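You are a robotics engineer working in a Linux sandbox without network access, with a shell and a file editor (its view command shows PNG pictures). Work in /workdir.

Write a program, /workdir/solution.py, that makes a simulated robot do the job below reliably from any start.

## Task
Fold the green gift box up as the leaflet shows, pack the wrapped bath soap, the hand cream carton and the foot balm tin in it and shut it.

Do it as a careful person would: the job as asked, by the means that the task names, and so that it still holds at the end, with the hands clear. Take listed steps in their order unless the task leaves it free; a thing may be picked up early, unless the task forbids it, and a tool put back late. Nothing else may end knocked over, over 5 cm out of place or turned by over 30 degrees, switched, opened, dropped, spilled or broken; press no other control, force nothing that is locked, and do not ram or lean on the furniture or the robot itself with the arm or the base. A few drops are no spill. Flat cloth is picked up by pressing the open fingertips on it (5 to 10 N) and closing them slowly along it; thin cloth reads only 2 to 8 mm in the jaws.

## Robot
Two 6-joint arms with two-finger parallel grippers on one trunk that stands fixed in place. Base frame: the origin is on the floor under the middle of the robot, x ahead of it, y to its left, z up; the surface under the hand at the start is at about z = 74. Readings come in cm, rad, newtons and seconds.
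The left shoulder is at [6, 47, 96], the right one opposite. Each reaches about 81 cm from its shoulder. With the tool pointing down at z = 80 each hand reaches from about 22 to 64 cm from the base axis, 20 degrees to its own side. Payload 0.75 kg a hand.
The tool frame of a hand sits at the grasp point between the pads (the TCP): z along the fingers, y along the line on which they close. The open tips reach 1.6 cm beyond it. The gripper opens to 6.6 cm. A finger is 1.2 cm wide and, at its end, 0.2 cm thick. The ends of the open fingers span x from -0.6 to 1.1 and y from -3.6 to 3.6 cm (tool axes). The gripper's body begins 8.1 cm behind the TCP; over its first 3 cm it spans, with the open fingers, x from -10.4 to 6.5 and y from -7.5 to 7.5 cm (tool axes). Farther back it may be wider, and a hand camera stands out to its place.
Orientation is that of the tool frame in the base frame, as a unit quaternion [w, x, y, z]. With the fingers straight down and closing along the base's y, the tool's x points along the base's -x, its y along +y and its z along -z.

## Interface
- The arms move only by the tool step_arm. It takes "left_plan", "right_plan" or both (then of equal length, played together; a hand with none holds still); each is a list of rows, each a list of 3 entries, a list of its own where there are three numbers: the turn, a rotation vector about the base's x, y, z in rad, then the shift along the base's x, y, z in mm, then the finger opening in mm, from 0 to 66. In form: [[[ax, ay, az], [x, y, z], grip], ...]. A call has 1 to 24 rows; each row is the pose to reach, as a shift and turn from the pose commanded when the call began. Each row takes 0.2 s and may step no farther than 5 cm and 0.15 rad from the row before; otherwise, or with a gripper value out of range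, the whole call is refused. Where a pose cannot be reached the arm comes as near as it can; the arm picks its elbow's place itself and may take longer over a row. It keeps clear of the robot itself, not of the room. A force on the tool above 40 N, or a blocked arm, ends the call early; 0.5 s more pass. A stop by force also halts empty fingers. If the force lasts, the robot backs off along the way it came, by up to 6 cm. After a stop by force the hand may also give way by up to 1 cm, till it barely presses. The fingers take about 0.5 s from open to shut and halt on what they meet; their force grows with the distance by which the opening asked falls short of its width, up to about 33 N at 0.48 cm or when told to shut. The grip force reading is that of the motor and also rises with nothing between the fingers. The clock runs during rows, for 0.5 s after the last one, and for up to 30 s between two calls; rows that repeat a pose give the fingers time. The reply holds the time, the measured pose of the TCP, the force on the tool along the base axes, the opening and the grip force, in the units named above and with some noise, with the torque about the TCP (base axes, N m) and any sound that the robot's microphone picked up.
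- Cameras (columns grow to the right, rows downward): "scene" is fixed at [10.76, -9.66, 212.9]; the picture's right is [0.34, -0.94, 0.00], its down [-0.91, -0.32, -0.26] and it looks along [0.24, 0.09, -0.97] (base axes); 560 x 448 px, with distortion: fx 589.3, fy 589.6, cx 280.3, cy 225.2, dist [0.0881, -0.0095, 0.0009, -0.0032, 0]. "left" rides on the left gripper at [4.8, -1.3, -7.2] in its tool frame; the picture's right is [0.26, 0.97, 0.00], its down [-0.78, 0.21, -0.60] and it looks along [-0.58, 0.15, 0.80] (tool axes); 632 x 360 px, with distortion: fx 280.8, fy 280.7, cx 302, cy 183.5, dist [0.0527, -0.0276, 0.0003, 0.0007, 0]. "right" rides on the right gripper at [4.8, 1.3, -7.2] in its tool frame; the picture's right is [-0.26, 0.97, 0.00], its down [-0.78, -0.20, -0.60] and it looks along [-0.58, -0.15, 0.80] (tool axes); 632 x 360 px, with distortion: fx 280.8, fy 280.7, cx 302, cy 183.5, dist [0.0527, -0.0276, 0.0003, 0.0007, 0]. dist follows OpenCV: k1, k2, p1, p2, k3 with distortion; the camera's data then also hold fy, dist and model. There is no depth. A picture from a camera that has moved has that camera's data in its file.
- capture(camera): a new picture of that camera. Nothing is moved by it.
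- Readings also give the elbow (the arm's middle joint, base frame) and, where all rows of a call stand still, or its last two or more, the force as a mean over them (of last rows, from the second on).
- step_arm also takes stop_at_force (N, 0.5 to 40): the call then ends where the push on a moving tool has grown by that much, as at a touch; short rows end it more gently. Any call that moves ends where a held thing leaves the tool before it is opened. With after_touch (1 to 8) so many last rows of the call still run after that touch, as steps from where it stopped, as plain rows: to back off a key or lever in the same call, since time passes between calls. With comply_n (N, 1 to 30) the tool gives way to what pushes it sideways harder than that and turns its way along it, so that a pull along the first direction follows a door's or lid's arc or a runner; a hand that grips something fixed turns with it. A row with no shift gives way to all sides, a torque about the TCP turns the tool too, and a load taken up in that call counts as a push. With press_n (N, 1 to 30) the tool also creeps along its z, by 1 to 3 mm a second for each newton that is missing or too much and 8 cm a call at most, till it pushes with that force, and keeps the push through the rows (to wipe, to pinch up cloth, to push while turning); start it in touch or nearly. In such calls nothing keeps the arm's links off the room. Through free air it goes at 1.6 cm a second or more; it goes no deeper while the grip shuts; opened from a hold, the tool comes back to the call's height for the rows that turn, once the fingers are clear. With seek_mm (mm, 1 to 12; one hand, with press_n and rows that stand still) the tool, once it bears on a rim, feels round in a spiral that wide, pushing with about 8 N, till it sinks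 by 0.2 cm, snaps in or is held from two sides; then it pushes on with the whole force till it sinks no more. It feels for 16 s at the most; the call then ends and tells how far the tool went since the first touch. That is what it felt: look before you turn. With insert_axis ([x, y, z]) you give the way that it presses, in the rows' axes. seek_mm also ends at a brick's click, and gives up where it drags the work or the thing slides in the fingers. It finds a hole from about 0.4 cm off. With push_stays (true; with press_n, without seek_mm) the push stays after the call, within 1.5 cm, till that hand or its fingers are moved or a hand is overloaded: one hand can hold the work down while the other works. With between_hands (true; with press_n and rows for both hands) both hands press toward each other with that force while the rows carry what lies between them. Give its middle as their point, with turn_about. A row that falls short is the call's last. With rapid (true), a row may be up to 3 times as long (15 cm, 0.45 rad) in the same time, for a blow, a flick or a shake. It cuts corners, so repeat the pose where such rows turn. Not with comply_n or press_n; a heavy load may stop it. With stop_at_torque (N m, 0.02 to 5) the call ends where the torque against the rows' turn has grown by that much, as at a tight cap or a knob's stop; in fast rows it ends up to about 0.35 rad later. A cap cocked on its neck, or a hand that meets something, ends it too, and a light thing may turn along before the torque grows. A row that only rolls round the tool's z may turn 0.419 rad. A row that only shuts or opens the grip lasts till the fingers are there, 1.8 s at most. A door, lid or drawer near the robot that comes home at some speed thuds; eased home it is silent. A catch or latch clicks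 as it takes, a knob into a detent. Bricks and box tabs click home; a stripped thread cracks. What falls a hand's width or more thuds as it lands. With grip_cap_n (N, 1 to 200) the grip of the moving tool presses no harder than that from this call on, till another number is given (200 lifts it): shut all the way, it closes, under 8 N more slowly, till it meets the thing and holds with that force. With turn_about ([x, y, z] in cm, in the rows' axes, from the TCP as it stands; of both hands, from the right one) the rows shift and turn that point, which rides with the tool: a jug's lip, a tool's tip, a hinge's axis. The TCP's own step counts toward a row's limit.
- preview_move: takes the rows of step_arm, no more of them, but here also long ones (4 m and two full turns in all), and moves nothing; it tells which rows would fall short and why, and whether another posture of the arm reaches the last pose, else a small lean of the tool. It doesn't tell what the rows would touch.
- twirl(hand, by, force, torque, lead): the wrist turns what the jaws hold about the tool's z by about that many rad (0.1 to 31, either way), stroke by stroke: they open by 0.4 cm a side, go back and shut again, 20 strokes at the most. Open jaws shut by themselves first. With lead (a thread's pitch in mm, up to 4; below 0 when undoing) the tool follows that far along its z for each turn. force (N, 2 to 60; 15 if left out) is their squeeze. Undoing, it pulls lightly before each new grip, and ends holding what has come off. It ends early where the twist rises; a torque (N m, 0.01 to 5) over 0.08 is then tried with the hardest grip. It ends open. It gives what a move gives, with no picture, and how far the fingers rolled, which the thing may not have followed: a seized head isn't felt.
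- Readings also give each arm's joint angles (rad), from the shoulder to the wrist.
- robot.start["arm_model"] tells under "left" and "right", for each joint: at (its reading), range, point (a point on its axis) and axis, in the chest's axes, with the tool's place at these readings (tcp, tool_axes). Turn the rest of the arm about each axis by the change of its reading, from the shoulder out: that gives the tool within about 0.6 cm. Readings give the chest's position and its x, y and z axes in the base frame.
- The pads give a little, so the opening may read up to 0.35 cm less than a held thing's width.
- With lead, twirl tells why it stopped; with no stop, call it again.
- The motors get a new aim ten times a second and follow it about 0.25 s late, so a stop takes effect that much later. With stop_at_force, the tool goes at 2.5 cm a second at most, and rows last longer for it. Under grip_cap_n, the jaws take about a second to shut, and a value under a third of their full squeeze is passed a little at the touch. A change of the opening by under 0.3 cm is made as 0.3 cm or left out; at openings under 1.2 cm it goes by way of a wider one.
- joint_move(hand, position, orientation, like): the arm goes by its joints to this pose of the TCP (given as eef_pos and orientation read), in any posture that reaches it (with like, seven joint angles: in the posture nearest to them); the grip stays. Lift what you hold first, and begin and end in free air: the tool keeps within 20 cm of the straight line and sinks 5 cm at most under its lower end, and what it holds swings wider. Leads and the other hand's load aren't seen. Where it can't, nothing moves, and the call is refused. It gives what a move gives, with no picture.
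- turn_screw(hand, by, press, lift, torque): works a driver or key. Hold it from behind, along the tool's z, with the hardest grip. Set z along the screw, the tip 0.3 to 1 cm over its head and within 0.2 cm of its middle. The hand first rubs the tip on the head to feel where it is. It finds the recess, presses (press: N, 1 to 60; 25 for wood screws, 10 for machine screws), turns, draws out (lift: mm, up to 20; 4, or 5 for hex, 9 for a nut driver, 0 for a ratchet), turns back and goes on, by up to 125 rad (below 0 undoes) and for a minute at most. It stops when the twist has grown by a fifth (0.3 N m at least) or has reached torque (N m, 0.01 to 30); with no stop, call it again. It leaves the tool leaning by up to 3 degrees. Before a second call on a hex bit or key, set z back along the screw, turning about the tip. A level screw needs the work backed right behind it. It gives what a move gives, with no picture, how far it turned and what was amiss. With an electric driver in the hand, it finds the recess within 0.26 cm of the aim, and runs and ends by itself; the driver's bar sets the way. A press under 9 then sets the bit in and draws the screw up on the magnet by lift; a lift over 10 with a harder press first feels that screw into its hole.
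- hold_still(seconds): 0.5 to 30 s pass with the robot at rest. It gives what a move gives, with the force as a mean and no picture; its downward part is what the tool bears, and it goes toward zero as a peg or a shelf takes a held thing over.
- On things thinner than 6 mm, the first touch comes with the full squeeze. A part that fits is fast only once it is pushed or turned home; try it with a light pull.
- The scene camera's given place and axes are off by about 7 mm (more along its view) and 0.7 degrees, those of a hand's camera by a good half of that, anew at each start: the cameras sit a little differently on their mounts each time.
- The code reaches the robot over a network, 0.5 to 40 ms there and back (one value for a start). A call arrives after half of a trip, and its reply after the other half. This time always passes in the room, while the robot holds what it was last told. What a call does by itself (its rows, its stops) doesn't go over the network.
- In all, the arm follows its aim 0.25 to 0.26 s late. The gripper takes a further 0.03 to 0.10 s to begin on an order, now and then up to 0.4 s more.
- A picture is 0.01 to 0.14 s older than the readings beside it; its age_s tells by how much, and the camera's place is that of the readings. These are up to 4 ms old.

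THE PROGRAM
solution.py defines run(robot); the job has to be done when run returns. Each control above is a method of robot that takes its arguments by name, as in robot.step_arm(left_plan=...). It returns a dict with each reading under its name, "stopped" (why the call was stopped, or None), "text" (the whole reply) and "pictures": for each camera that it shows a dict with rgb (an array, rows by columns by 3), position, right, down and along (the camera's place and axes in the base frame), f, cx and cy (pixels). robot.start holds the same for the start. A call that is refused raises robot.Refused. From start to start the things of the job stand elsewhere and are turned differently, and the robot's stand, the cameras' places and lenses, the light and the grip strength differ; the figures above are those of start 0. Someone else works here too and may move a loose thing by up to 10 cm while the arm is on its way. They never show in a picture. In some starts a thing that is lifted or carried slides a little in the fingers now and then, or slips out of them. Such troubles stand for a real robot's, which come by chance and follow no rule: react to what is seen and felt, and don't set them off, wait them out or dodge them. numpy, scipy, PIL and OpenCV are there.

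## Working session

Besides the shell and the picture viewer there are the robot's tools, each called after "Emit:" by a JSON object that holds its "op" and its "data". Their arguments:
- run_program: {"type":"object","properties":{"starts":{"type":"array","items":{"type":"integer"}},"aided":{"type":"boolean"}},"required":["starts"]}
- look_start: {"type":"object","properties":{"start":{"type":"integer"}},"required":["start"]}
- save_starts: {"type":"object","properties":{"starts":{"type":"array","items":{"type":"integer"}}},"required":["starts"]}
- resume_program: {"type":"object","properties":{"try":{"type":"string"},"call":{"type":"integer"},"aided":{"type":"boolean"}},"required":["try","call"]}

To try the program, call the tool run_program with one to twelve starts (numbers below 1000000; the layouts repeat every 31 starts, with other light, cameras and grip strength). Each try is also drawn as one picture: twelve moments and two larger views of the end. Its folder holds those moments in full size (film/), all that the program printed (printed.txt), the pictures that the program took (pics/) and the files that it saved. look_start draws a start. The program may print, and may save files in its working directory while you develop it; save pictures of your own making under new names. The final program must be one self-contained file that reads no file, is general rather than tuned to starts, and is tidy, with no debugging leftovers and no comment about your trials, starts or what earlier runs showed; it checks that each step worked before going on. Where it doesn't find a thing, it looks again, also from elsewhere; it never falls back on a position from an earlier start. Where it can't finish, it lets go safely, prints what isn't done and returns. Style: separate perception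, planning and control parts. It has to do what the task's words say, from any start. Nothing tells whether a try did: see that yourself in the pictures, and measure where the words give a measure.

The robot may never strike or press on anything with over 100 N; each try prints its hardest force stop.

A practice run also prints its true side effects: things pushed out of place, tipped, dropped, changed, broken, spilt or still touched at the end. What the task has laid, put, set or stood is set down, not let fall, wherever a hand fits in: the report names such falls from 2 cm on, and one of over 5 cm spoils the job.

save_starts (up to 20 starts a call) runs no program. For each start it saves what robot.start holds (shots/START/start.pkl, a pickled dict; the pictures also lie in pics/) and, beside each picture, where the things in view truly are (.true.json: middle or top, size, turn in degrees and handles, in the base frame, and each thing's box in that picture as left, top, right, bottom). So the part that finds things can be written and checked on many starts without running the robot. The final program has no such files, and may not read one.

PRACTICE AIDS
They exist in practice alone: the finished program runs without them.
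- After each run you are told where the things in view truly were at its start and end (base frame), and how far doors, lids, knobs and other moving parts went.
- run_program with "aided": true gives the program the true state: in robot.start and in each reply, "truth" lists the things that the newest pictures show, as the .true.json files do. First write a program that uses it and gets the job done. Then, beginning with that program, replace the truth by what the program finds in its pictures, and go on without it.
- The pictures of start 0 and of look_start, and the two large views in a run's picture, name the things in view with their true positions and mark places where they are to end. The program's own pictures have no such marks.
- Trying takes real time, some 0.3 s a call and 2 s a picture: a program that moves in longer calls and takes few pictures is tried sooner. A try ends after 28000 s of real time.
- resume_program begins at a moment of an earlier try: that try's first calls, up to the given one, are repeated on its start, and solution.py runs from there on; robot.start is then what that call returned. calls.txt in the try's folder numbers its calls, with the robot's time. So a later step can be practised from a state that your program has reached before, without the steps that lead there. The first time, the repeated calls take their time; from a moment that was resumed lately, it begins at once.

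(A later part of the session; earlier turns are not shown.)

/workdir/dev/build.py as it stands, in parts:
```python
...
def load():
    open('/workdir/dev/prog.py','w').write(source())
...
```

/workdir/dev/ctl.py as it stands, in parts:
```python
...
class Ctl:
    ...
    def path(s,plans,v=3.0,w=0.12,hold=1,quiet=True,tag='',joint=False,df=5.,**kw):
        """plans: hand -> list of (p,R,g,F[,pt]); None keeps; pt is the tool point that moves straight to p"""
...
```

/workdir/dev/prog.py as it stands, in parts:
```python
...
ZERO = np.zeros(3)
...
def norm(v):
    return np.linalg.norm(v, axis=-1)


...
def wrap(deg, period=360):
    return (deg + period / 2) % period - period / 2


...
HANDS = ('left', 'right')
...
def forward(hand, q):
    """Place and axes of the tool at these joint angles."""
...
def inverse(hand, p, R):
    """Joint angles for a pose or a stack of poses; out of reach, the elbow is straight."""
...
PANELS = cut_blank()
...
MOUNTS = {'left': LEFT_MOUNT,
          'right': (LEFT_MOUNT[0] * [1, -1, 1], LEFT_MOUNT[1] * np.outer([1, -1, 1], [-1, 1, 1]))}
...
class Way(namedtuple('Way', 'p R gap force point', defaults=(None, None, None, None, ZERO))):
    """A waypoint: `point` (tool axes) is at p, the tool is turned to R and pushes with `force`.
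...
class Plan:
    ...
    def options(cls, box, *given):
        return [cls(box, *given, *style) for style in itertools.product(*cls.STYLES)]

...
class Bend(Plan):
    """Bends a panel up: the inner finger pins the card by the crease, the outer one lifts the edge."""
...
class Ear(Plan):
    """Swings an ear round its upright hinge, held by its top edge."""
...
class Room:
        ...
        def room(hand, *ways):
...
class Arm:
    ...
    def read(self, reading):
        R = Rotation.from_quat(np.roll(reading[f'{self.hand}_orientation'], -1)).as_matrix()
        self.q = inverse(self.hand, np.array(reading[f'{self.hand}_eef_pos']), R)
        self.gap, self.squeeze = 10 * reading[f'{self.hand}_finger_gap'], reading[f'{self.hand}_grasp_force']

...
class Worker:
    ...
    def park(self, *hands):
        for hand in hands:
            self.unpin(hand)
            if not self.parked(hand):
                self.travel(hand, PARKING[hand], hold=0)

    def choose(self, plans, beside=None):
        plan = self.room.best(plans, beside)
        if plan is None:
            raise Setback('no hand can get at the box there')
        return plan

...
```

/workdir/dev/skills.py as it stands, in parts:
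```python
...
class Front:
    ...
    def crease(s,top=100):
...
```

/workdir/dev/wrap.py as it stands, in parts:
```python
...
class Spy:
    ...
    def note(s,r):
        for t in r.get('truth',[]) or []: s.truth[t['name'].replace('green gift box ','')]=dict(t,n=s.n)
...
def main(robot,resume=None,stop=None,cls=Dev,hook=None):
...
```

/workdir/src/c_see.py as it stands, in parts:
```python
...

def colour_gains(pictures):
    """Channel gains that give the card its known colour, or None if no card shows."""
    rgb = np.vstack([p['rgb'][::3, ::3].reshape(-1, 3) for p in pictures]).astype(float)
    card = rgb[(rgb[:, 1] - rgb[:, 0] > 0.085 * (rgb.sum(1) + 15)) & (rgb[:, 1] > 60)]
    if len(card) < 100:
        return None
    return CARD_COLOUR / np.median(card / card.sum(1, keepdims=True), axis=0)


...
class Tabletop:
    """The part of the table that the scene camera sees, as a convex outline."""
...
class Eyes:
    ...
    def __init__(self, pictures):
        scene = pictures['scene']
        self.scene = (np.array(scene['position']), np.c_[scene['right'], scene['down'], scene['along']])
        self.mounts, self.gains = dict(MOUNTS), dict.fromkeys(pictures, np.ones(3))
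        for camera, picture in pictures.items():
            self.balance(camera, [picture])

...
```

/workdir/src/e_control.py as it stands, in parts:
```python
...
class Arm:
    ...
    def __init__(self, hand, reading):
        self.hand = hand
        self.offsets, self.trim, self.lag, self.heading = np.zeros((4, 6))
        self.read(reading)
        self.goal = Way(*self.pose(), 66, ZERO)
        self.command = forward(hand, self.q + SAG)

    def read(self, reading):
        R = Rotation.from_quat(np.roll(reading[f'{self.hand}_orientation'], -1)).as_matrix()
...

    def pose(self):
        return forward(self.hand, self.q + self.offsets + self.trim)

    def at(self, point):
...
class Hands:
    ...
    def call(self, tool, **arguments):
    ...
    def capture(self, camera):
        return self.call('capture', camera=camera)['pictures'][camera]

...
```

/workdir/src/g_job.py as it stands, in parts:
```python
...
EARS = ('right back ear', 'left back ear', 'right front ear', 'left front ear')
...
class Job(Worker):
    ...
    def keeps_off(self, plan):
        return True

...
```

```bash
cd /workdir && cat src/g_job.py dev/wrap.py dev/build.py dev/view.py
```

```text
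# ---------------------------------------------------------------- the job

Crease = namedtuple('Crease', 'least aim most peak')
CREASES = {'side': Crease(82, 87, 100, 146), 'wing': Crease(84, 89, 100, 156), 'flap': Crease(64, 73, 84, 132)}
EARS = ('right back ear', 'left back ear', 'right front ear', 'left front ear')
FRONT_HINGES = {'front wall': (0, 100), 'wall top': (0, 110), 'inner wall': (0, 115)}
LATCHED = {'front wall': 90, 'wall top': 83, 'inner wall': 97}
FRONT_WORK = [(Front,), (Seat,), (Pin, 'left', (0, 3))]
RAISING_WORK = [(LidLift,), (LidPush,), (Pin, 'right', (0, 1))]
SHUTTING_WORK = [(LidPush,), (Tuck,)]


def ear_work(name):
    return [(Ear, name), (Pin, 'left', (0, 8)) if 'front' in name else (Pin, 'right', (0, -8))]


class Job(Worker):
    """The steps of the job.  Each starts from what it finds, so it can be tried again."""

    def survey(self, pictures):
        """Find the leaflet, the table and the blank, roughly."""
        room = self.room
        for again in (False, True):
            room.leaflet = None
            views = [self.view(camera, None if again else pictures[camera]) for camera in ('scene', *HANDS)]
            room.leaflet = find_leaflet(views) or Leaflet(300, 0, 0)
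            for view in views:
                view.hide(room.leaflet)
            found = search_box(views, Box(40, 10), range(-180, 180, 5))
            room.box, wrong = track_box(views[:1], found, {}, 2)
            if wrong < 0.1:
                return
            self.park(*HANDS)
        raise Trouble('the flat box is nowhere to be seen')

    def calibrate(self):
        """Measure the arms' and cameras' errors against the flat blank, and note where all things are."""
        room, shots = self.room, []
        self.look(drift=2)
        for hand in HANDS:
            self.park(OTHER[hand])
            for way in lookouts(room, hand, self.box.at(0, 2 - 6 * MIRROR[hand])):
                self.travel(hand, way, hold=2)
                picture = self.hands.capture(hand)
                shots.append((hand, self.hands[hand].q, picture))
        self.park('right')
        if self.look(drift=2) > 1.2:
            raise Setback('the box has been moved')
        picture = self.hands.capture('scene')
        room.box, room.offsets = self.eyes.calibrate(shots, self.view('scene', picture), self.box, room.leaflet)
        for hand in HANDS:
            self.hands[hand].correct(room.offsets[hand], np.zeros(6))
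        views = [self.eyes.scene_view(picture)]
        views += [self.eyes.hand_view(hand, picture, q + room.offsets[hand], 66) for hand, q, picture in shots]
        room.leaflet, room.table = find_leaflet(views[:1] + views[1::3]) or room.leaflet, Tabletop(views[0])
        for view in views:
            view.hide(room.leaflet)
        self.seek_goods(self.spot_goods(views[:1] + views[:0:-1], GOOD_SIZES))

    def bend(self, name, later):
        """Work a panel's crease till the panel stays up by itself."""
        crease, plan, angles = CREASES[name.split()[-1]], None, []
        peak, hinges = crease.peak, {name: (-3, 125)}
        for _ in range(12):
            if self.box.angles[name] >= crease.least:
                return
            if plan is None or self.room.rate(plan) < 0.3:
                self.make_ready([[(Bend, name)], *later])
                plan = self.choose([plan for plan in Bend.options(self.box, name) if self.keeps_off(plan)])
                self.park(OTHER[plan.hand])
                plan = self.approach(plan, lambda plan: plan.keys[0], hinges)
            angles.append(self.box.angles[name])
            reached = self.bend_once(plan, peak, (-1.8, -2.6, -1)[(len(angles) - 1) % 3])
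            self.look(plan.hand, hinges=hinges, drift=1.5)
            plan = plan.again(self.box)
            if reached >= peak:
                peak = min(peak + 1.3 * max(crease.aim - self.box.angles[name], 0), 168)
        raise Trouble(f'the {name} does not stay up')

    def keeps_off(self, plan):
        return True

    def bend_once(self, plan, peak, level):
        """One stroke on a crease, towards `peak` if the panel stands high enough; returns the angle aimed at."""
        hands, hand, arm = self.hands, plan.hand, self.hands[plan.hand]
        rest, width, tilt = max(self.box.angles[plan.name], 0), plan.width, plan.TILT
        first = level if rest < 6 else 2.
        edge = width * cos(rest) + CARD / 2 * sin(rest)
        spot = plan.crease - min(6.1 - edge, 0.8 * width) * plan.out
        hands.go(hand, plan.way(spot + 6 * UP, first, 66), hold=0)
        tip = hands.touch(hand, plan.way(spot, first, 66), grip_cap_n=15)
        if abs(tip[2] - spot[2]) > 0.9:
            raise Setback(f'the finger did not come down beside the {plan.name}')
        gap = 10 * ((plan.crease - tip) @ plan.out + edge)
        hands.go(hand, plan.way(tip, first, 66, -18 * UP),
                 *[plan.way(tip, first, g, opening=max(g, gap)) for g in (*np.arange(62, gap - 6, -4.), gap - 7)],
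                 hold=3, force_rate=7)

        tip, back = arm.at(fingertip(-plan.sign, arm.gap)), arm.gap / 10 + 0.08 - edge
        height, ways = width * sin(rest) - arm.gap / 10 * sin(max(first, 0)), []
        for angle in np.linspace(first, tilt, 14)[1:]:
            slope = np.degrees(np.arcsin(np.clip((height + back * sin(angle)) / width, -1, sin(max(62, rest)))))
            gap = 10 * (back * cos(angle) + width * cos(slope) + CARD / 2 * sin(slope))
            ways.append(plan.way(tip, angle, gap - np.interp(slope, [45, 62], [7, 0]), opening=gap))
        aimed = tilt + slope
        if slope > 52:
            aimed = min(peak, tilt + 90 + 30 * (back > 0.62 * width))
            reach = back * cos(tilt) + width * cos(aimed - tilt)
            if aimed > tilt + 90:
                reach = back * sin(180 - aimed) / sin(180 - aimed + tilt)
            last = 10 * (reach + CARD / 2)
            ways += [plan.way(tip, tilt, g) for g in (*np.arange(gap - 3.5, last + 3, -3.5), last)]
        hands.go(hand, *ways, hold=8, grip_cap_n=15 if rest < 46 else 25)

        gaps, tip = np.linspace(min(arm.gap + 4, 65), 66, 8), arm.at(fingertip(-plan.sign, arm.gap))
        hands.go(hand, *[plan.way(tip, angle, g, -12 * UP)
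                         for g, angle in zip(gaps, np.interp(range(8), [0, 3, 7], [tilt, tilt - 8, 5]))],
                 Way(force=ZERO), plan.way(tip + UP, 5, 66), plan.way(tip + 8 * UP, 0, 66), force_rate=7)
        return aimed

    def fold_ear(self, name, later):
        hinges, peak = {name: (-10, 125)}, Ear.PEAK
        for _ in range(4):
            if self.box.angles[name] >= 84:
                return
            self.make_ready([ear_work(name), *later])
            plan = self.choose(Ear.options(self.box, name))
            self.unpin(plan.hand)
            self.pin(plan, [(0, y * plan.corner[1]) for y in (-11.5, -4, 0)])
            plan = self.approach(plan.again(self.box),
                                 lambda plan: plan.way(self.box.angles[name], 30).shifted(6 * UP), hinges)
            rest = self.box.angles[name]
            side = PANELS[name].parent
            splay = (self.box.on(side, PANELS[name].crease + 2 * PANELS[side].outward)
                     - self.box.folded({side: 90}).on(side, PANELS[name].crease + 2 * PANELS[side].outward))
            self.pinch(plan.hand, plan.way(rest, 30).shifted(splay * FLAT))
            self.hands.go(plan.hand, *[plan.way(angle, 0) for angle in (*np.arange(rest, peak, 6.3), peak)], hold=2)
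            self.hands.go(plan.hand, *[plan.way(angle, 0) for angle in np.linspace(peak, 90, 12)],
                          Way(gap=30), plan.way(90, 50).shifted(6 * UP))
            self.look(plan.hand, hinges={**hinges, side: (self.box.angles[side], self.box.angles[side] + 1)})
            peak = Ear.PEAK + 5
        raise Trouble(f'the {name} does not stay in')

    def fold_front(self, later):
        self.make_ready([FRONT_WORK, *later])
        plan = self.choose(Front.options(self.box))
        self.unpin('right')
        self.pin(plan, [(0, 3), (0, 5)])
        for _ in range(4):
            if sum(self.box.angles[name] for name in FRONT_HINGES) > 55:
                break
            self.crease_front(plan)
        else:
            raise Trouble('the front wall does not come up')
        self.roll_front(plan)
        self.latch_front(plan)

    def crease_front(self, plan):
        """Lift the inner wall by its edge, take it, and bend the three creases by it."""
        hands, arm = self.hands, self.hands['right']
        plan = self.approach(plan.again(self.box), lambda plan: plan.keys[0], FRONT_HINGES)
        low = hands.touch('right', plan.way(-20.6, 0, 20, 66))[2] - TABLE
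        hands.go('right', plan.way(-19.55, low, 20, 66, (8, 2)), speed=0.4, force_rate=2)
        ways = []
        for angle in (*np.arange(2, 26, 2.5), *range(27, 59, 3)):
            y, z = -14.3 - 5.3 * cos(angle), 5.3 * sin(angle)
            ways.append(plan.way(y, z + low, 20, 66, 9 * unit([-8.65 - y, 0.7 * z])))
        hands.go('right', *ways, hold=5)
        hands.go('right', Way(force=ZERO), plan.way(-21, 3 + low, 20, 66), plan.way(-21.5, 1.5 + low, 42, 45),
                 plan.way(-20.5, 0.2 + low, 42, 45))
        hands.settle('right')
        hands.go('right', plan.way(-18.6, 0.25 + low, 42, 45), plan.way(-17.1, 3 + low, 42, 45, (2, -4)), speed=0.6)
        hands.go('right', *[plan.way(-17.1, 3.2 + low, 42, gap, opening=gap + 2) for gap in (36, 27, 18, 9, 0)],
                 hold=3, grip_cap_n=200)

        def holding(wall, bent, *push):
            spot = self.box.to_local(self.box.folded({'front wall': wall, 'wall top': bent / 2, 'inner wall': bent / 2})
                                     .on('inner wall', (0, -18.23, 0)))
            return plan.way(spot[1], spot[2] + low, np.clip(90 - wall - bent, -20, 42), 0, push)

        if arm.gap > 1.2:
            keys = [(15, 30, 2, -3), (8, 60, 6, 2), (3, 90, 8, 3), (0, 100, 10, 3)]
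            hands.go('right', *[holding(*key) for key in between(keys, 7)], hold=10)
            keys = [(0, 88, 0, 0), (25, 75, 2, -5), (55, 58, 4, -5), (55, 58, 4, -5), (25, 75, 0, 0)]
            hands.go('right', *[holding(*key) for key in between(keys, 7)])
        hands.go('right', Way(gap=40, force=ZERO), Way(arm.goal.p - 4 * arm.goal.R[:, 2]), plan.way(-21, 9, 40, 48))
        self.look('right', hinges=FRONT_HINGES)

    def roll_front(self, plan):
        """Push the front wall up with one finger while the other brings the inner wall down, and pinch both."""
        hands, arm = self.hands, self.hands['right']
        plan = self.approach(plan.again(self.box), lambda plan: plan.way(-21, 9, 40, 48, x=3), FRONT_HINGES)
        hands.go('right', plan.way(-18.5, 2.1, 56, 48, x=3))
        hands.settle('right')
        keys = [(-18.5, 2.1, 56, 48, 0, 0), (-14.5, 2.1, 56, 48, 2, 0), (-11.6, 3.1, 56, 48, 5, -2),
                (-9.1, 4.3, 52, 52, 9, 0), (-9.1, 3.9, 30, 48, 7, 4), (-9.05, 3.4, 15, 41, 4, 9),
                (-9, 2.7, 5, 27, 4, 6), (-9, 2.3, -5, 12, 4, 2)]
        hands.go('right', *[plan.way(*key[:4], key[4:], x=3) for key in between(keys, 6)], grip_cap_n=200)
        for tilt in (-12, 0):
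            hands.go('right', plan.way(-8.85 + arm.gap / 20, 2.3, tilt, 0, (2, 0), x=3), hold=3)
        if not 5 < arm.gap < 13:
            raise Setback('the inner wall did not come down')

    def latch_front(self, plan):
        """While the walls are pinched, press on their top and ease the pinch till the tabs click."""
        hands = self.hands
        self.room.box = self.box.folded(LATCHED)
        self.unpin('left')
        self.look()
        plan = plan.again(self.box)
        plan.keys = [hands['right'].goal._replace(gap=30)]
        seat = self.choose(Seat.options(self.box), plan)
        self.travel('left', seat.keys[0])
        tip = hands.touch('left', seat.way)
        hands.go('left', Way(tip, force=-28 * UP, point=seat.way.point), hold=2)
        hands.heard = ''
        for gap in (14, 17, 12):
            hands.go('right', Way(gap=gap), hold=3)
            hands.go('right', Way(gap=0), hold=3)
            if 'click' in hands.heard:
                break
        hands.go('right', Way(gap=60, force=ZERO), hold=2)
        hands.lift_off('left', 6 * UP)
        hands.lift_off('right', 9 * UP)
        self.look('right', hinges={name: (40, 115) for name in FRONT_HINGES})
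        if 'click' not in hands.heard:
            raise Setback('the tabs did not click')
        self.room.box = self.box.folded({**LATCHED, 'left front ear': 90, 'right front ear': 90})

    def raise_lid(self, later):
        """Crease the back wall, so that it stands with the lid."""
        hands, hinges = self.hands, {'back wall': (0, 95), 'lid': (0, 60)}
        self.make_ready([RAISING_WORK, *later])
        push = self.choose(LidPush.options(self.box))
        self.unpin('left')
        self.pin(push, [(0, 1), (0, -1)])
        for _ in range(3):
            if self.box.on('lid', (0, 30.28, 0))[2] > TABLE + 5:
                break
            lift = self.approach(self.choose(LidLift.options(self.box)), lambda plan: plan.keys[0], hinges)
            self.pinch('left', lift.way(self.box.angles['back wall'], 30), 11)
            hands.go('left', *[lift.way(angle, 0) for angle in np.linspace(0, lift.TOP, 14)], hold=8)
            hands.go('left', *[lift.way(angle, 0) for angle in np.linspace(lift.TOP, 30, 8)], Way(gap=35))
            hands.go('left', Way(hands['left'].goal.p - 5 * hands['left'].goal.R[:, 2]), grip_cap_n=200)
            self.look('left', hinges=hinges)
        else:
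            raise Setback('the lid does not come up')
        push = push.again(self.box)
        wall, lid = self.box.angles['back wall'], self.box.angles['lid']
        under = push.way(wall, lid, 13, 2.6, 55)
        self.travel('left', under.shifted(6.5 * push.back + 3.5 * UP))
        hands.go('left', under, speed=1.5)
        keys = [(wall, lid, 13, 2.6, 55), (50, 10, 12, 0.2, 57), (70, 12, 8, 0.2, 57), (85, 15, 5, 0.2, 57),
                (96, 15, 4.3, 0.2, 52)]
        hands.go('left', *[push.way(*key) for key in between(keys, 8)], hold=10)
        hands.go('left', *[push.way(*key) for key in between([keys[-1], (52, 8, 5, 1.5, 57)], 8)],
                 push.way(52, 8, 5, 1.5, 57).shifted(7 * push.back + 3 * UP))
        self.unpin('right')
        self.look('right', hinges=hinges)
        if self.box.angles['back wall'] < 25:
            raise Setback('the back wall does not stay up')

    def pack(self, name):
        def targets():
            return [Good(name, *self.box.at(*PACKING[name])[:2], self.box.pose[2] + by) for by in (90, 270)]

        self.park('left')
        self.move_good(name, targets, into_box=True)

    def shut(self):
        """Push the lid over with the left hand while the right one guides its flap in."""
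        hands = self.hands
        hinges = {'back wall': (20, 100), 'lid': (0, 100)}
        self.make_ready([SHUTTING_WORK])
        tuck = self.approach(self.choose(Tuck.options(self.box)), lambda plan: plan.keys[0], hinges)
        push = self.choose(LidPush.options(self.box))
        wall, lid = self.box.angles['back wall'], self.box.angles['lid']
        if lid < 45:
            tip = hands.touch('right', tuck.way(-8.4, 5.6))
            hands.go('right', Way(tip, force=-15 * UP, point=TIPS))
        start = (wall, lid, 5, 1.5, np.interp(lid, [20, 50], [57, 45]))
        self.travel('left', push.way(*start).shifted(6 * push.back + 3 * UP))
        keys = [start, (92, max(lid, 20), 4.3, 0.2, min(start[-1], 52)), (92, max(lid, 50), 4.3, 0.2, 45)]
        hands.go('left', *[push.way(*key) for key in [start, *between(keys, 6)]])
        hands.go('left', *[push.straddle(angle, 3 * i) for i, angle in enumerate((50, 52, 54, 55))], hold=2)
        hands.go('right', Way(force=ZERO), tuck.way(-11.5, 7))
        self.room.box = self.box.folded({'back wall': 90, 'lid': 55})
        self.look('right', hinges={'lid': (35, 80), 'lid flap': (50, 100)})
        tuck, push = tuck.again(self.box), push.again(self.box)
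        lid, flap = self.box.angles['lid'], self.box.angles['lid flap']
        hands.go('right', tuck.on_flap(89, lid, flap, 2), tuck.on_flap(89, lid, flap, 0.6))
        hands.settle('right')
        hands.go('right', *[tuck.on_flap(89, lid + 3 * t, flap + (108 - flap) * t, push=9 * t)
                            for t in np.linspace(0, 1, 7)], hold=2)
        angles = np.linspace(lid + 5, 77, 6)
        hands.follow({'right': [tuck.on_flap(89, angle, 106, push=9) for angle in angles for _ in range(3)],
                      'left': [push.straddle(angle, 9) for angle in angles for _ in range(3)]}, speed=0.5, hold=2)
        hands.go('left', push.straddle(80, 12), speed=0.5, hold=2)
        hands.go('right', Way(force=ZERO), tuck.way(-11.5, 7), speed=1)
        self.look('right', hinges={'lid': (55, 100), 'lid flap': (20, 125)})
        if self.box.angles['lid'] < 82:
            raise Setback('the flap did not go in')
        hands.go('right', tuck.way(-10, 11.5), tuck.way(-5.5, 11))
        hands.go('right', tuck.way(-5.5, 5.7), tuck.way(-5.5, 5.7)._replace(force=-8 * UP), speed=0.8, hold=2)
        hands.lift_off('left', 9 * UP, 66)
        hands.lift_off('right', 9 * UP)

    def check_shut(self):
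        self.park(*HANDS)
        self.look(hinges={'back wall': (60, 100), 'lid': (40, 105)})
        if self.box.angles['back wall'] + self.box.angles['lid'] < 172:
            raise Setback('the lid has sprung open')

    def steps(self, pictures):
        """What is to be done, in words and as calls."""
        def side_order():
            sides = ['left side', 'right side']
            return sorted(sides, key=lambda side: -self.room.rate_work([(Bend, side)], self.box.pose[None])[0])

        lid_parts = ('right lid wing', 'left lid wing', 'lid flap')
        works = ([ear_work(name) for name in EARS] + [FRONT_WORK] + [[(Bend, name)] for name in lid_parts]
                 + [RAISING_WORK, SHUTTING_WORK])
        yield 'find the box', lambda: self.survey(pictures)
        yield 'measure the box and the goods', self.calibrate
        yield 'raise the first side', lambda: self.bend(side_order()[0], [[(Bend, side_order()[1])]])
        yield 'raise the second side', lambda: [self.bend(side, works) for side in side_order()]
        for i, name in enumerate(EARS):
            yield f'fold the {name} in', lambda name=name, i=i: self.fold_ear(name, works[i + 1:])
        yield 'roll the front wall over the ears', lambda: self.fold_front(works[5:])
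        for i, name in enumerate(lid_parts):
            yield f'fold the {name}', lambda name=name, i=i: self.bend(name, works[6 + i:])
        yield 'raise the back wall and the lid', lambda: self.raise_lid(works[9:])
        for name in PACKING:
            yield f'pack the {name}', lambda name=name: self.pack(name)
        yield 'shut the lid', lambda: (self.shut(), self.check_shut())

    def persist(self, step):
        """Do a step, drawing back and looking anew after each setback."""
        for tries_left in range(4, -1, -1):
            try:
                return step()
            except Setback as setback:
                if not tries_left:
                    raise
                print(f'Trying again: {setback}.')
                self.recover()


def between(keys, count):
    """`count` steps from each row of numbers to the next."""
    return np.vstack([np.linspace(a, b, count + 1)[1:] for a, b in zip(keys, keys[1:])])


def run(robot):
    job = Job(robot)
    steps = list(job.steps(robot.start['pictures']))
    for i, (_, step) in enumerate(steps):
        try:
            job.persist(step)
        except Trouble as trouble:
            print(f'Stopped: {trouble}. Not done: ' + '; '.join(words for words, _ in steps[i:]) + '.')
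            try:
                job.recover()
            except Trouble as further:
                print(f'The hands could not be drawn back: {further}.')
            return
    print('The box is folded, packed and shut.')
"""dev wrapper: logging, truth comparison, checkpoints"""
import sys,pickle,glob,time,traceback,re; sys.path.insert(0,'/workdir/dev')
import numpy as np, prog, model
from prog import *
np.set_printoptions(precision=1,suppress=True,linewidth=220)
def ab(k): return ''.join(w[0] for w in k.split())
NAMES={'soap':'wrapped bath soap','carton':'hand cream carton','tin':'foot balm tin'}
class Spy:
    def __init__(s,robot): s.r=robot; s.start=robot.start; s.Refused=robot.Refused; s.n=0; s.truth={}; s.note(robot.start); s.pics=[]; s.job=None; s.verbose=False
    def note(s,r):
        for t in r.get('truth',[]) or []: s.truth[t['name'].replace('green gift box ','')]=dict(t,n=s.n)
    def __getattr__(s,tool):
        def f(**kw):
            r=getattr(s.r,tool)(**kw); s.n+=1; s.note(r); s.last=r
            ex=[l for l in r['text'].split('\n') if not l.startswith(('t:','left_','right_','chest','left joints','right joints','stops so')) and l.strip()]
            if ex and tool!='capture': print(f'    !{s.n}',[e[:80] for e in ex])
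            if tool=='capture':
                c=kw['camera']; J=s.job; p=dict(r['pictures'][c]); s.pics.append(dict(n=s.n,cam=c,pic=p,truth=dict(s.truth),tag='',state=pickle.dumps((J.eyes,J.room,J.hands.arms))))
            return r
        return f
    def tbox(s):
        if 'green gift box' not in s.truth: return None
        b=model.true_box(s.truth); return Box(*b.c[:2],np.degrees(b.a),{k:v for k,v in b.ang.items() if k!='floor'})
    def angles(s): return ' '.join(f"{ab(k)}={t['now']:.0f}" for k,t in sorted(s.truth.items()) if 'now' in t and abs(t['now'])>1.5)
class Dev(Job):
    def look(self,*hands,hinges=None,drift=0.8):
        S=self.hands.robot; t0=time.process_time()
        try: return super().look(*hands,hinges=hinges,drift=drift)
        finally:
            T=S.tbox(); b=self.box; who=sys._getframe(1).f_code.co_name
            for e in S.pics[-1-len(hands):]: e['tag']=who; e['box']=b; e['hinges']=hinges; e['drift']=drift
            o=f'  #{S.n} {who} {"".join(h[0] for h in hands)} {b.pose}'
            if T: o+=f' e{b.pose-T.pose} '+' '.join(f'{ab(k)}={b.angles[k]:.0f}/{T.angles[k]:.0f}' for k in hinges or {})
            else: o+=' '+' '.join(f'{ab(k)}={b.angles[k]:.0f}' for k in hinges or {})
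            for h in hands:
                a=self.hands[h]; p,R=forward(h,a.q+a.offsets); p2,R2=a.pose(); o+=f' trim{p2-p}{np.degrees(norm(to_rotvec(R2@R.T))):.1f}'
            print(o+f' w{prog.WRONG[-1]:.3f}')
    def spot_goods(self,views,names):
        m=super().spot_goods(views,names); S=self.hands.robot; o=''
        for n in names:
            if n in m: o+=f' {n}:-'; continue
            g=self.room.goods[n]; t=S.truth.get(NAMES[n]); o+=f' {n}{g.pose}'
            if t: d=g.pose-np.r_[t['centre'][:2],t['yaw']]; d[2]=wrap(d[2],180)*(n!='tin'); o+=f"e{d} z{t['centre'][2]} t{t['tilt']}"
        if names: print(f'  #{S.n} goods'+o)
        return m
    def move_box(self,plan,poses):
        print('  move',type(plan).__name__,plan.style,poses[0],'->',poses[-1]); return super().move_box(plan,poses)
    def choose(self,plans,beside=None):
        p=super().choose(plans,beside)
        if sys._getframe(1).f_code.co_name not in('<listcomp>','make_ready'): print('  plan',type(p).__name__,p.style,round(float(self.room.rate(p)),1),round(float(apart(p.balls(),beside.balls()).min()),1) if beside else '')
        return p
    def peek(self,tag,cam='scene'):
        S=self.hands.robot; self.hands.capture(cam); S.pics[-1]['tag']=tag; T=S.tbox(); o=f'    #{S.n} {tag} '+S.angles()
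        if T:
            o+=f' {T.pose}'
            for h in HANDS:
                a=self.hands[h]
                if not self.parked(h): o+=f" {h[0]}{T.to_local(a.at(TIPS))} g{a.gap:.0f}/{a.squeeze:.0f} F{np.array(S.last[h+'_wrist_force']).round().astype(int)}"
        print(o)
prog.WRONG=[0]
_tb=prog.track_box
def tb(*a):
    r=_tb(*a); prog.WRONG.append(r[1]); return r
prog.track_box=tb
def main(robot,resume=None,stop=None,cls=Dev,hook=None):
    S=Spy(robot); marks={}; first=0
    if resume:
        d=sorted(glob.glob(f'/workdir/runs/{resume[0]:03d}_*'))
        d=[x for x in d if len(resume)<3 or x.endswith(f'start{resume[2]}')][0]
        marks=pickle.load(open(d+'/marks.pkl','rb')); first=resume[1]; S.n,blob=marks[first]; marks={k:v for k,v in marks.items() if k<=first}
        job=cls.__new__(cls); job.hands=Hands.__new__(Hands); job.hands.robot=S; job.hands.heard=''
        job.eyes,job.room,job.hands.arms,truth,extra=pickle.loads(blob); job.__dict__.update(extra); S.truth={**truth,**S.truth}
    else: job=cls(S)
    S.job=job; t0=time.time()
    try:
        if hook: return hook(job)
        for i,(words,step) in enumerate(list(job.steps(robot.start.get('pictures')))):
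            if i<first: continue
            marks[i]=(S.n,pickle.dumps((job.eyes,job.room,job.hands.arms,S.truth,{k:v for k,v in job.__dict__.items() if k not in('eyes','room','hands')})))
            if stop is not None and i>=stop: break
            print(f'== {i} #{S.n} {words} [{time.time()-t0:.0f}s] {S.angles()}')
            job.persist(step)
            if i==1: print('  offsets',*[np.degrees(job.room.offsets[h]) for h in HANDS],'leaflet',job.room.leaflet.pose,'box e',job.box.pose-S.tbox().pose if S.tbox() else '')
        else: print('DONE',end=' ')
    except Exception as e:
        print('FAILED',repr(e)); 
        if not isinstance(e,Trouble): print(traceback.format_exc()[-1500:])
    finally:
        print(f'#{S.n} [{time.time()-t0:.0f}s]',S.angles()); pickle.dump(marks,open('marks.pkl','wb'))
        for e in S.pics: e['pic']['rgb']=cv2.imencode('.png',np.asarray(e['pic']['rgb']))[1]
        pickle.dump(S.pics,open('log2.pkl','wb'))
import glob,types,sys
def source(): return ''.join(open(f).read() for f in sorted(glob.glob('/workdir/src/?_*.py'))).rstrip()+'\n'
def load():
    open('/workdir/dev/prog.py','w').write(source())
if __name__=='__main__': load()
import sys,pickle,cv2,numpy as np,glob
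def load(run):
    d=sorted(glob.glob(f'/workdir/runs/{int(run):03d}_*'))[0]; return pickle.load(open(d+'/log.pkl','rb'))
def montage(ims,cols,scale=1,out='/workdir/tmp/v.png'):
    h=max(i.shape[0] for i in ims); w=max(i.shape[1] for i in ims)
    ims=[cv2.copyMakeBorder(i,0,h-i.shape[0],0,w-i.shape[1],cv2.BORDER_CONSTANT) for i in ims]
    while len(ims)%cols: ims.append(np.zeros_like(ims[0]))
    m=np.vstack([np.hstack(ims[i:i+cols]) for i in range(0,len(ims),cols)])
    if scale!=1: m=cv2.resize(m,None,fx=scale,fy=scale,interpolation=cv2.INTER_AREA if scale<1 else cv2.INTER_CUBIC)
    cv2.imwrite(out,m)
def bright(im,g=0.7): return (255*(im/255.)**g).astype(np.uint8)
if __name__=='__main__':
    L=load(sys.argv[1]); sel=eval(sys.argv[2]) if len(sys.argv)>2 else None
    cols=int(sys.argv[3]) if len(sys.argv)>3 else 3; sc=float(sys.argv[4]) if len(sys.argv)>4 else 1
    ims=[]
    for i,e in enumerate(L):
        if sel is not None and i not in sel: continue
        im=e['pic']['rgb'][:,:,::-1]
        if e['cam']!='scene': im=im[::-1,::-1]
        im=bright(im.copy()); cv2.putText(im,f"{i} #{e['n']} {e['cam']} {e['tag']}",(4,18),0,0.6,(0,255,255),2); ims.append(im)
    montage(ims,cols,sc)
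```

```bash
cd /workdir && python3 - <<'E'
import re
p='src/g_job.py'; s=open(p).read()
s=s.replace("""            if wrong < 0.1:
                return
            self.park(*HANDS)""","""            room.table = Tabletop(views[0])
            if wrong < 0.1:
                return
            self.park(*HANDS)""")
s=s.replace("self.choose([plan for plan in Bend.options(self.box, name) if self.keeps_off(plan)])","self.choose(Bend.options(self.box, name))")
s=s.replace("""    def keeps_off(self, plan):
        return True

""","")
open(p,'w').write(s)
E
python3 dev/build.py; cat solution.py
```

```text
import sys; sys.path.insert(0,'/workdir/dev')
from wrap import *
def run(robot): main(robot,stop=4)
```

Emit:
{"op": "run_program", "data": {"starts": [26], "aided": true}}

```text
start 26: the program ran to its end; ended at 1 s after 1 calls; force stops 0; side effects: none; picture: runs/065_start26/film.png
truly, at the start (base frame, cm): green gift box middle [43.5, 16.5, 74.1], turned 0.0 degrees; wrapped bath soap middle [48.9, -17.0, 75.1], turned -152.0 degrees; green gift box inside top [43.5, 16.7, 74.3], turned 0.0 degrees; hand cream carton middle [35.0, -32.4, 75.1], turned 73.0 degrees; foot balm tin middle [38.2, -21.6, 75.1], turned 2.0 degrees; green gift box left front ear middle [31.2, 5.3, 74.1], turned to -0.0 degrees (shut 90.0, open 0.0); green gift box left side middle [31.2, 16.6, 74.1], turned to 0.0 degrees (shut 90.0, open 0.0); green gift box front wall middle [43.5, 5.2, 74.1], turned to -0.0 degrees (shut 90.0, open 0.0); green gift box wall top middle [43.4, 2.2, 74.1], turned to -0.0 degrees (shut 90.0, open 0.0); green gift box inner wall middle [43.4, -0.8, 74.1], turned to -0.0 degrees (shut 90.0, open 0.0); green gift box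 left back ear middle [31.3, 27.9, 74.1], turned to 0.0 degrees (shut 90.0, open 0.0); green gift box back wall middle [43.6, 27.8, 74.1], turned to -0.0 degrees (shut 90.0, open 0.0); green gift box right front ear middle [55.8, 5.1, 74.1], turned to -0.0 degrees (shut 90.0, open 0.0); green gift box right side middle [55.9, 16.4, 74.1], turned to 0.0 degrees (shut 90.0, open 0.0); green gift box right back ear middle [55.9, 27.7, 74.1], turned to 0.0 degrees (shut 90.0, open 0.0); green gift box left lid wing middle [32.5, 39.1, 74.1], turned to 0.0 degrees (shut 90.0, open 0.0)
truly, at the end (base frame, cm): green gift box middle [43.5, 16.5, 74.1], turned 0.0 degrees; wrapped bath soap middle [48.9, -17.0, 75.1], turned -152.0 degrees; green gift box inside top [43.5, 16.7, 74.3], turned 0.0 degrees; hand cream carton middle [35.0, -32.4, 75.1], turned 73.0 degrees; foot balm tin middle [38.2, -21.6, 75.1], turned 2.0 degrees; green gift box left front ear middle [31.2, 5.3, 74.1], turned to -0.0 degrees (shut 90.0, open 0.0); green gift box left side middle [31.2, 16.6, 74.1], turned to 0.0 degrees (shut 90.0, open 0.0); green gift box front wall middle [43.5, 5.2, 74.1], turned to -0.0 degrees (shut 90.0, open 0.0); green gift box wall top middle [43.4, 2.2, 74.1], turned to -0.0 degrees (shut 90.0, open 0.0); green gift box inner wall middle [43.4, -0.8, 74.1], turned to -0.0 degrees (shut 90.0, open 0.0); green gift box left back ear middle [31.3, 27.9, 74.1], turned to 0.0 degrees (shut 90.0, open 0.0); green gift box back wall middle [43.6, 27.8, 74.1], turned to -0.0 degrees (shut 90.0, open 0.0); green gift box right front ear middle [55.8, 5.1, 74.1], turned to -0.0 degrees (shut 90.0, open 0.0); green gift box right side middle [55.9, 16.4, 74.1], turned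 to 0.0 degrees (shut 90.0, open 0.0); green gift box right back ear middle [55.9, 27.7, 74.1], turned to 0.0 degrees (shut 90.0, open 0.0); green gift box left lid wing middle [32.5, 39.1, 74.1], turned to 0.0 degrees (shut 90.0, open 0.0)
truly, parts that move: green gift box left front ear turns from 90 (shut) to 0 (open) degrees: -0 at the start, -0 to -0 on the way, -0 at the end; green gift box left side turns from 90 (shut) to 0 (open) degrees: 0 at the start, 0 to 0 on the way, 0 at the end; green gift box front wall turns from 90 (shut) to 0 (open) degrees: -0 at the start, -0 to -0 on the way, -0 at the end; green gift box wall top turns from 90 (shut) to 0 (open) degrees: -0 at the start, -0 to -0 on the way, -0 at the end; green gift box inner wall turns from 90 (shut) to 0 (open) degrees: -0 at the start, -0 to -0 on the way, -0 at the end; green gift box left back ear turns from 90 (shut) to 0 (open) degrees: 0 at the start, 0 to 0 on the way, 0 at the end; green gift box back wall turns from 90 (shut) to 0 (open) degrees: -0 at the start, -0 to -0 on the way, -0 at the end; green gift box right front ear turns from 90 (shut) to 0 (open) degrees: -0 at the start, -0 to -0 on the way, -0 at the end
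== 0 #0 find the box [0s] 
== 1 #0 measure the box and the goods [1s] 
  #1 calibrate  [43.7 17.1 -0.2] e[0.2 0.6 0.2]  w0.001
FAILED KeyError('left_orientation')
Traceback (most recent call last):
  File "/workdir/dev/wrap.py", line 82, in main
    job.persist(step)
    ~~~~~~~~~~~^^^^^^
  File "/workdir/dev/prog.py", line 2033, in persist
    return step()
  File "/workdir/dev/prog.py", line 1734, in calibrate
    self.look(drift=2)
    ~~~~~~~~~^^^^^^^^^
  File "/workdir/dev/wrap.py", line 28, in look
    try: return super().look(*hands,hinges=hinges,drift=drift)
                ~~~~~~~~~~~~^^^^^^^^^^^^^^^^^^^^^^^^^^^^^^^^^^
  File "/workdir/dev/prog.py", line 1450, in look
    views, before = [self.view(camera) for camera in ('scene', *hands)], self.box
                     ~~~~~~~~~^^^^^^^^
  File "/workdir/dev/prog.py", line 1437, in view
    picture = picture or self.hands.capture(camera)
                         ~~~~~~~~~~~~~~~~~~^^^^^^^^
  File "/workdir/dev/prog.py", line 1334, in capture
    return self.call('capture', camera=camera)['pictures'][camera]
           ~~~~~~~~~^^^^^^^^^^^^^^^^^^^^^^^^^^
  File "/workdir/dev/prog.py", line 1329, in call
    arm.read(reply)
    ~~~~~~~~^^^^^^^
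  File "/workdir/dev/prog.py", line 1266, in read
    R = Rotation.from_quat(np.roll(reading[f'{self.hand}_orientation'], -1)).as_matrix()
                                   ~~~~~~~^^^^^^^^^^^^^^^^^^^^^^^^^^^^
KeyError: 'left_orientation'

#1 [2s]
```

```bash
cd /workdir && python3 - <<'E'
p='src/e_control.py'; s=open(p).read()
s=s.replace("""        return self.call('capture', camera=camera)['pictures'][camera]""","""        return self.robot.capture(camera=camera)['pictures'][camera]""")
open(p,'w').write(s)
p='dev/wrap.py'; s=open(p).read()
s=s.replace("s.note(r); s.last=r\n","s.note(r)\n            if tool!='capture': s.last=r\n")
s=s.replace("""                c=kw['camera']; J=s.job;""","""                c=kw['camera']; J=s.job
                if c!='scene':
                    p_,R_=forward(c,J.hands[c].q); d=norm(p_+R_@MOUNTS[c][0]-r['pictures'][c]['position'])
                    if d>0.06: print('    creep',round(d,2))
                pass;""")
open(p,'w').write(s)
E
python3 dev/build.py
```

```text
(no output)
```

Emit:
{"op": "run_program", "data": {"starts": [26], "aided": true}}

```text
start 26: the program ran to its end; ended at 293 s after 153 calls; force stops 0; side effects: none; picture: runs/066_start26/film.png
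truly, at the start (base frame, cm): green gift box middle [43.5, 16.5, 74.1], turned 0.0 degrees; wrapped bath soap middle [48.9, -17.0, 75.1], turned -152.0 degrees; green gift box inside top [43.5, 16.7, 74.3], turned 0.0 degrees; hand cream carton middle [35.0, -32.4, 75.1], turned 73.0 degrees; foot balm tin middle [38.2, -21.6, 75.1], turned 2.0 degrees; green gift box left front ear middle [31.2, 5.3, 74.1], turned to -0.0 degrees (shut 90.0, open 0.0); green gift box left side middle [31.2, 16.6, 74.1], turned to 0.0 degrees (shut 90.0, open 0.0); green gift box front wall middle [43.5, 5.2, 74.1], turned to -0.0 degrees (shut 90.0, open 0.0); green gift box wall top middle [43.4, 2.2, 74.1], turned to -0.0 degrees (shut 90.0, open 0.0); green gift box inner wall middle [43.4, -0.8, 74.1], turned to -0.0 degrees (shut 90.0, open 0.0); green gift box left back ear middle [31.3, 27.9, 74.1], turned to 0.0 degrees (shut 90.0, open 0.0); green gift box back wall middle [43.6, 27.8, 74.1], turned to -0.0 degrees (shut 90.0, open 0.0); green gift box right front ear middle [55.8, 5.1, 74.1], turned to -0.0 degrees (shut 90.0, open 0.0); green gift box right side middle [55.9, 16.4, 74.1], turned to 0.0 degrees (shut 90.0, open 0.0); green gift box right back ear middle [55.9, 27.7, 74.1], turned to 0.0 degrees (shut 90.0, open 0.0); green gift box left lid wing middle [32.5, 39.1, 74.1], turned to 0.0 degrees (shut 90.0, open 0.0)
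truly, at the end (base frame, cm): green gift box middle [38.9, 18.3, 74.1], turned -3.0 degrees; wrapped bath soap middle [48.9, -17.0, 75.1], turned -152.0 degrees; green gift box inside top [38.9, 18.5, 74.3], turned -3.0 degrees; hand cream carton middle [35.0, -32.4, 75.1], turned 73.0 degrees; foot balm tin middle [38.2, -21.6, 75.1], turned 2.0 degrees; green gift box right side middle [48.6, 17.8, 76.8], turned to 87.6 degrees (shut 90.0, open 0.0); green gift box right back ear middle [50.0, 28.9, 76.8], turned to -16.0 degrees (shut 90.0, open 0.0); green gift box right front ear middle [48.8, 6.7, 76.8], turned to -15.8 degrees (shut 90.0, open 0.0); green gift box back wall middle [39.5, 29.7, 74.2], turned to 0.0 degrees (shut 90.0, open 0.0); green gift box front wall middle [38.3, 7.0, 74.2], turned to 0.2 degrees (shut 90.0, open 0.0); green gift box left side middle [28.9, 18.9, 76.8], turned to 82.1 degrees (shut 90.0, open 0.0); green gift box wall top middle [38.1, 4.1, 74.2], turned to -0.2 degrees (shut 90.0, open 0.0); green gift box right lid wing middle [51.3, 40.2, 74.2], turned to 0.3 degrees (shut 90.0, open 0.0); green gift box left back ear middle [29.0, 30.1, 76.7], turned to -9.6 degrees (shut 90.0, open 0.0); green gift box lid middle [40.0, 40.4, 74.2], turned to -0.0 degrees (shut 90.0, open 0.0); green gift box inner wall middle [38.0, 1.1, 74.2], turned to -0.1 degrees (shut 90.0, open 0.0)
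truly, parts that move: green gift box left front ear turns from 90 (shut) to 0 (open) degrees: -0 at the start, -25.3 to -0 on the way, -9.5 at the end; green gift box left side turns from 90 (shut) to 0 (open) degrees: 0 at the start, 0 to 145.5 on the way, 82.1 at the end; green gift box front wall turns from 90 (shut) to 0 (open) degrees: -0 at the start, -0 to 0.6 on the way, 0.2 at the end; green gift box wall top turns from 90 (shut) to 0 (open) degrees: -0 at the start, -0.2 to -0 on the way, -0.2 at the end; green gift box inner wall turns from 90 (shut) to 0 (open) degrees: -0 at the start, -0.1 to -0 on the way, -0.1 at the end; green gift box left back ear turns from 90 (shut) to 0 (open) degrees: 0 at the start, -25.3 to 0.1 on the way, -9.6 at the end; green gift box back wall turns from 90 (shut) to 0 (open) degrees: -0 at the start, -0 to 0.3 on the way, 0 at the end; green gift box right front ear turns from 90 (shut) to 0 (open) degrees: -0 at the start, -36.9 to 0.3 on the way, -15.8 at the end
reep 0.14
    creep 0.11
    creep 0.09
    creep 0.08
    creep 0.11
    creep 0.07
    creep 0.07
    creep 0.09
  #29 calibrate  [43.7 17.2 -0.1] e[0.2 0.7 0.4]  w0.001
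  #30 goods soap[ 49.7 -17.6  27.9]e[ 0.8 -0.6 -0.1] z75.1 t0 tin[ 38.6 -22.3   5.2]e[ 0.4 -0.7  0. ] z75.1 t0 carton[ 35.4 -33.1  71.9]e[ 0.4 -0.7 -1.1] z75.1 t0
  offsets [ 1.4  0.6 -1.3 -2.  -2.  -1.2] [ 0.8  0.1 -0.2 -3.6 -1.6 -1.3] leaflet [68.5 18.5 -1.8] box e [ 1.  -0.5 -0.5]
== 2 #31 raise the first side [26s] 
  plan Bend ('left side', 'left', 1, -3) 3.7 
    creep 0.11
  #34 approach l [44.5 16.  -1. ] e[ 1.  -0.5 -0.6] ls=4/0 trim[-0.   0.   0.2]0.4 w0.000
    !40 ['stopped in row 14 (left hand): the held thing left the tool; the commanded pose ']
    creep 0.11
  #44 bend l [44.2 16.  -1.6] e[ 0.9 -0.5 -0.6] ls=16/15 trim[ 0.1 -0.   0.1]0.3 w0.000
    creep 0.1
  #54 bend l [44.5 16.  -1.4] e[ 1.  -0.6 -0.6] ls=30/29 trim[ 0.1  0.  -0. ]0.3 w0.000
    !59 ['stopped in row 16 (left hand): the held thing left the tool; the commanded pose ']
    creep 0.07
  #63 bend l [44.9 16.  -1.5] e[ 1.  -0.6 -0.6] ls=41/40 trim[ 0.1 -0.   0.1]0.2 w0.000
    creep 0.08
  #73 bend l [44.5 16.2 -1.8] e[ 1.  -0.5 -0.5] ls=75/75 trim[0.1 0.  0.1]0.3 w0.000
    creep 0.1
  #82 bend l [44.  16.3 -2. ] e[ 1.  -0.6 -0.5] ls=82/83 trim[-0.  -0.   0.1]0.5 w0.002
== 3 #82 raise the second side [69s] lbe=-10 lfe=-10 ls=83
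  plan Bend ('right side', 'left', 1, 3) 3.2 
    creep 0.09
  #86 approach l [44.  16.3 -1.9] e[ 1.  -0.6 -0.3] rs=-1/0 trim[0.  0.1 0.1]0.2 w0.001
    !94 ['stopped in row 14 (left hand): the held thing left the tool; the commanded pose ']
    creep 0.08
  #98 bend l [43.8 16.5 -2.6] e[ 0.9 -0.6 -0.3] rs=22/18 trim[-0.1 -0.1  0.1]0.1 w0.001
    !105 ['stopped in row 15 (left hand): the held thing left the tool; the commanded pose ']
    creep 0.14
  #109 bend l [42.3 16.8 -2.1] e[ 1.  -0.6 -0.3] rs=30/29 trim[-0.   0.1  0.1]0.3 w0.001
    creep 0.08
  #119 bend l [41.6 16.9 -2.1] e[ 1.  -0.6 -0.4] rs=40/40 trim[0.  0.1 0.2]0.2 w0.000
    !126 ['stopped in row 23 (left hand): the held thing left the tool; the commanded pose ']
    creep 0.13
  #130 bend l [40.5 17.3 -2.3] e[ 1.  -0.6 -0.4] rs=73/74 trim[0.2 0.  0.1]0.6 w0.000
    creep 0.12
  #141 bend l [40.1 17.6 -3.4] e[ 1.  -0.6 -0.4] rs=82/85 trim[0.3 0.  0.1]0.5 w0.010
    creep 0.11
  #153 bend l [39.9 17.8 -3.4] e[ 1.  -0.5 -0.4] rs=85/88 trim[ 0.3 -0.1  0. ]0.5 w0.009
#153 [129s] lbe=-10 lfe=-10 ls=82 rbe=-16 rfe=-16 rs=88
```

```bash
cd /workdir && python3 - <<'E'
p='src/e_control.py'; s=open(p).read()
s=s.replace("""        self.read(reading)
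        self.goal = Way(*self.pose(), 66, ZERO)
""","""        self.read(reading)
        self.goal = Way(*self.pose(), 66, ZERO)
        position, axes = camera_pose(reading['pictures'][hand])
        self.from_camera = (self.goal.p - position) @ axes, axes.T @ self.goal.R
""")
s=s.replace("""    def pose(self):
        return forward(self.hand, self.q + self.offsets + self.trim)
""","""    def read_picture(self, picture):
        position, axes = camera_pose(picture)
        self.q = inverse(self.hand, position + axes @ self.from_camera[0], axes @ self.from_camera[1])

    def pose(self):
        return forward(self.hand, self.q + self.offsets + self.trim)
""")
s=s.replace("""        return self.robot.capture(camera=camera)['pictures'][camera]""","""        picture = self.robot.capture(camera=camera)['pictures'][camera]
        if camera in HANDS:
            self[camera].read_picture(picture)
        return picture""")
open(p,'w').write(s)
p='src/c_see.py'; s=open(p).read()
s=s.replace("""def colour_gains(""","""def camera_pose(picture):
    return np.array(picture['position']), np.c_[picture['right'], picture['down'], picture['along']]


def colour_gains(""")
s=s.replace("""        scene = pictures['scene']
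        self.scene = (np.array(scene['position']), np.c_[scene['right'], scene['down'], scene['along']])
""","""        self.scene = camera_pose(pictures['scene'])
""")
open(p,'w').write(s)
p='src/g_job.py'; s=open(p).read()
s=s.replace("""        peak, hinges = crease.peak, {name: (-3, 125)}
""","""        peak, hinges = crease.peak, {name: (-3, 125), **{ear: (-27, 7) for ear in EARS if PANELS[ear].parent == name}}
""")
s=s.replace("hinges, peak = {name: (-10, 125)}, Ear.PEAK","hinges, peak = {name: (-30, 125)}, Ear.PEAK")
open(p,'w').write(s)
p='dev/wrap.py'; s=open(p).read()
a=s.index("                if c!='scene':\n"); b=s.index("                pass;")
s=s[:a]+"                "+s[b+len("                pass; "):]
s=s.replace("if ex and tool!='capture': print(f'    !{s.n}',[e[:80] for e in ex])","ex=[e for e in ex if 'held thing left' not in e]\n            if ex and tool!='capture': print(f'    !{s.n}',[e[:110] for e in ex])")
open(p,'w').write(s)
E
sed -n 14,22p dev/wrap.py; python3 dev/build.py; python3 - <<'E'
import pickle,numpy as np
s=pickle.load(open('/workdir/shots/3/start.pkl','rb'))
p=s['pictures']['left']; print({k:v for k,v in p.items() if k!='rgb'}, s['left_eef_pos'], s['left_orientation'])
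E
cat > solution.py <<'E'
import sys; sys.path.insert(0,'/workdir/dev')
from wrap import *
def run(robot): main(robot,stop=9)
E
```

```text
            r=getattr(s.r,tool)(**kw); s.n+=1; s.note(r)
            if tool!='capture': s.last=r
            ex=[l for l in r['text'].split('\n') if not l.startswith(('t:','left_','right_','chest','left joints','right joints','stops so')) and l.strip()]
            ex=[e for e in ex if 'held thing left' not in e]
            if ex and tool!='capture': print(f'    !{s.n}',[e[:110] for e in ex])
            if tool=='capture':
                c=kw['camera']; J=s.job
                p=dict(r['pictures'][c]); s.pics.append(dict(n=s.n,cam=c,pic=p,truth=dict(s.truth),tag='',state=pickle.dumps((J.eyes,J.room,J.hands.arms))))
            return r
{'position': array([ 30.21,  21.44, 114.3 ]), 'right': array([-0.251 ,  0.9679,  0.0159]), 'down': array([0.7855, 0.1941, 0.5876]), 'along': array([ 0.5656,  0.1599, -0.809 ]), 'f': 280.8, 'cx': 302.0, 'cy': 183.5, 'fy': 280.7, 'dist': array([ 0.0527, -0.0276,  0.0003,  0.0007,  0.    ]), 'model': 'radial', 'age_s': 0.042} [34.99, 22.84, 107.09] [-0.008, 0.003, 1.0, 0.006]
```

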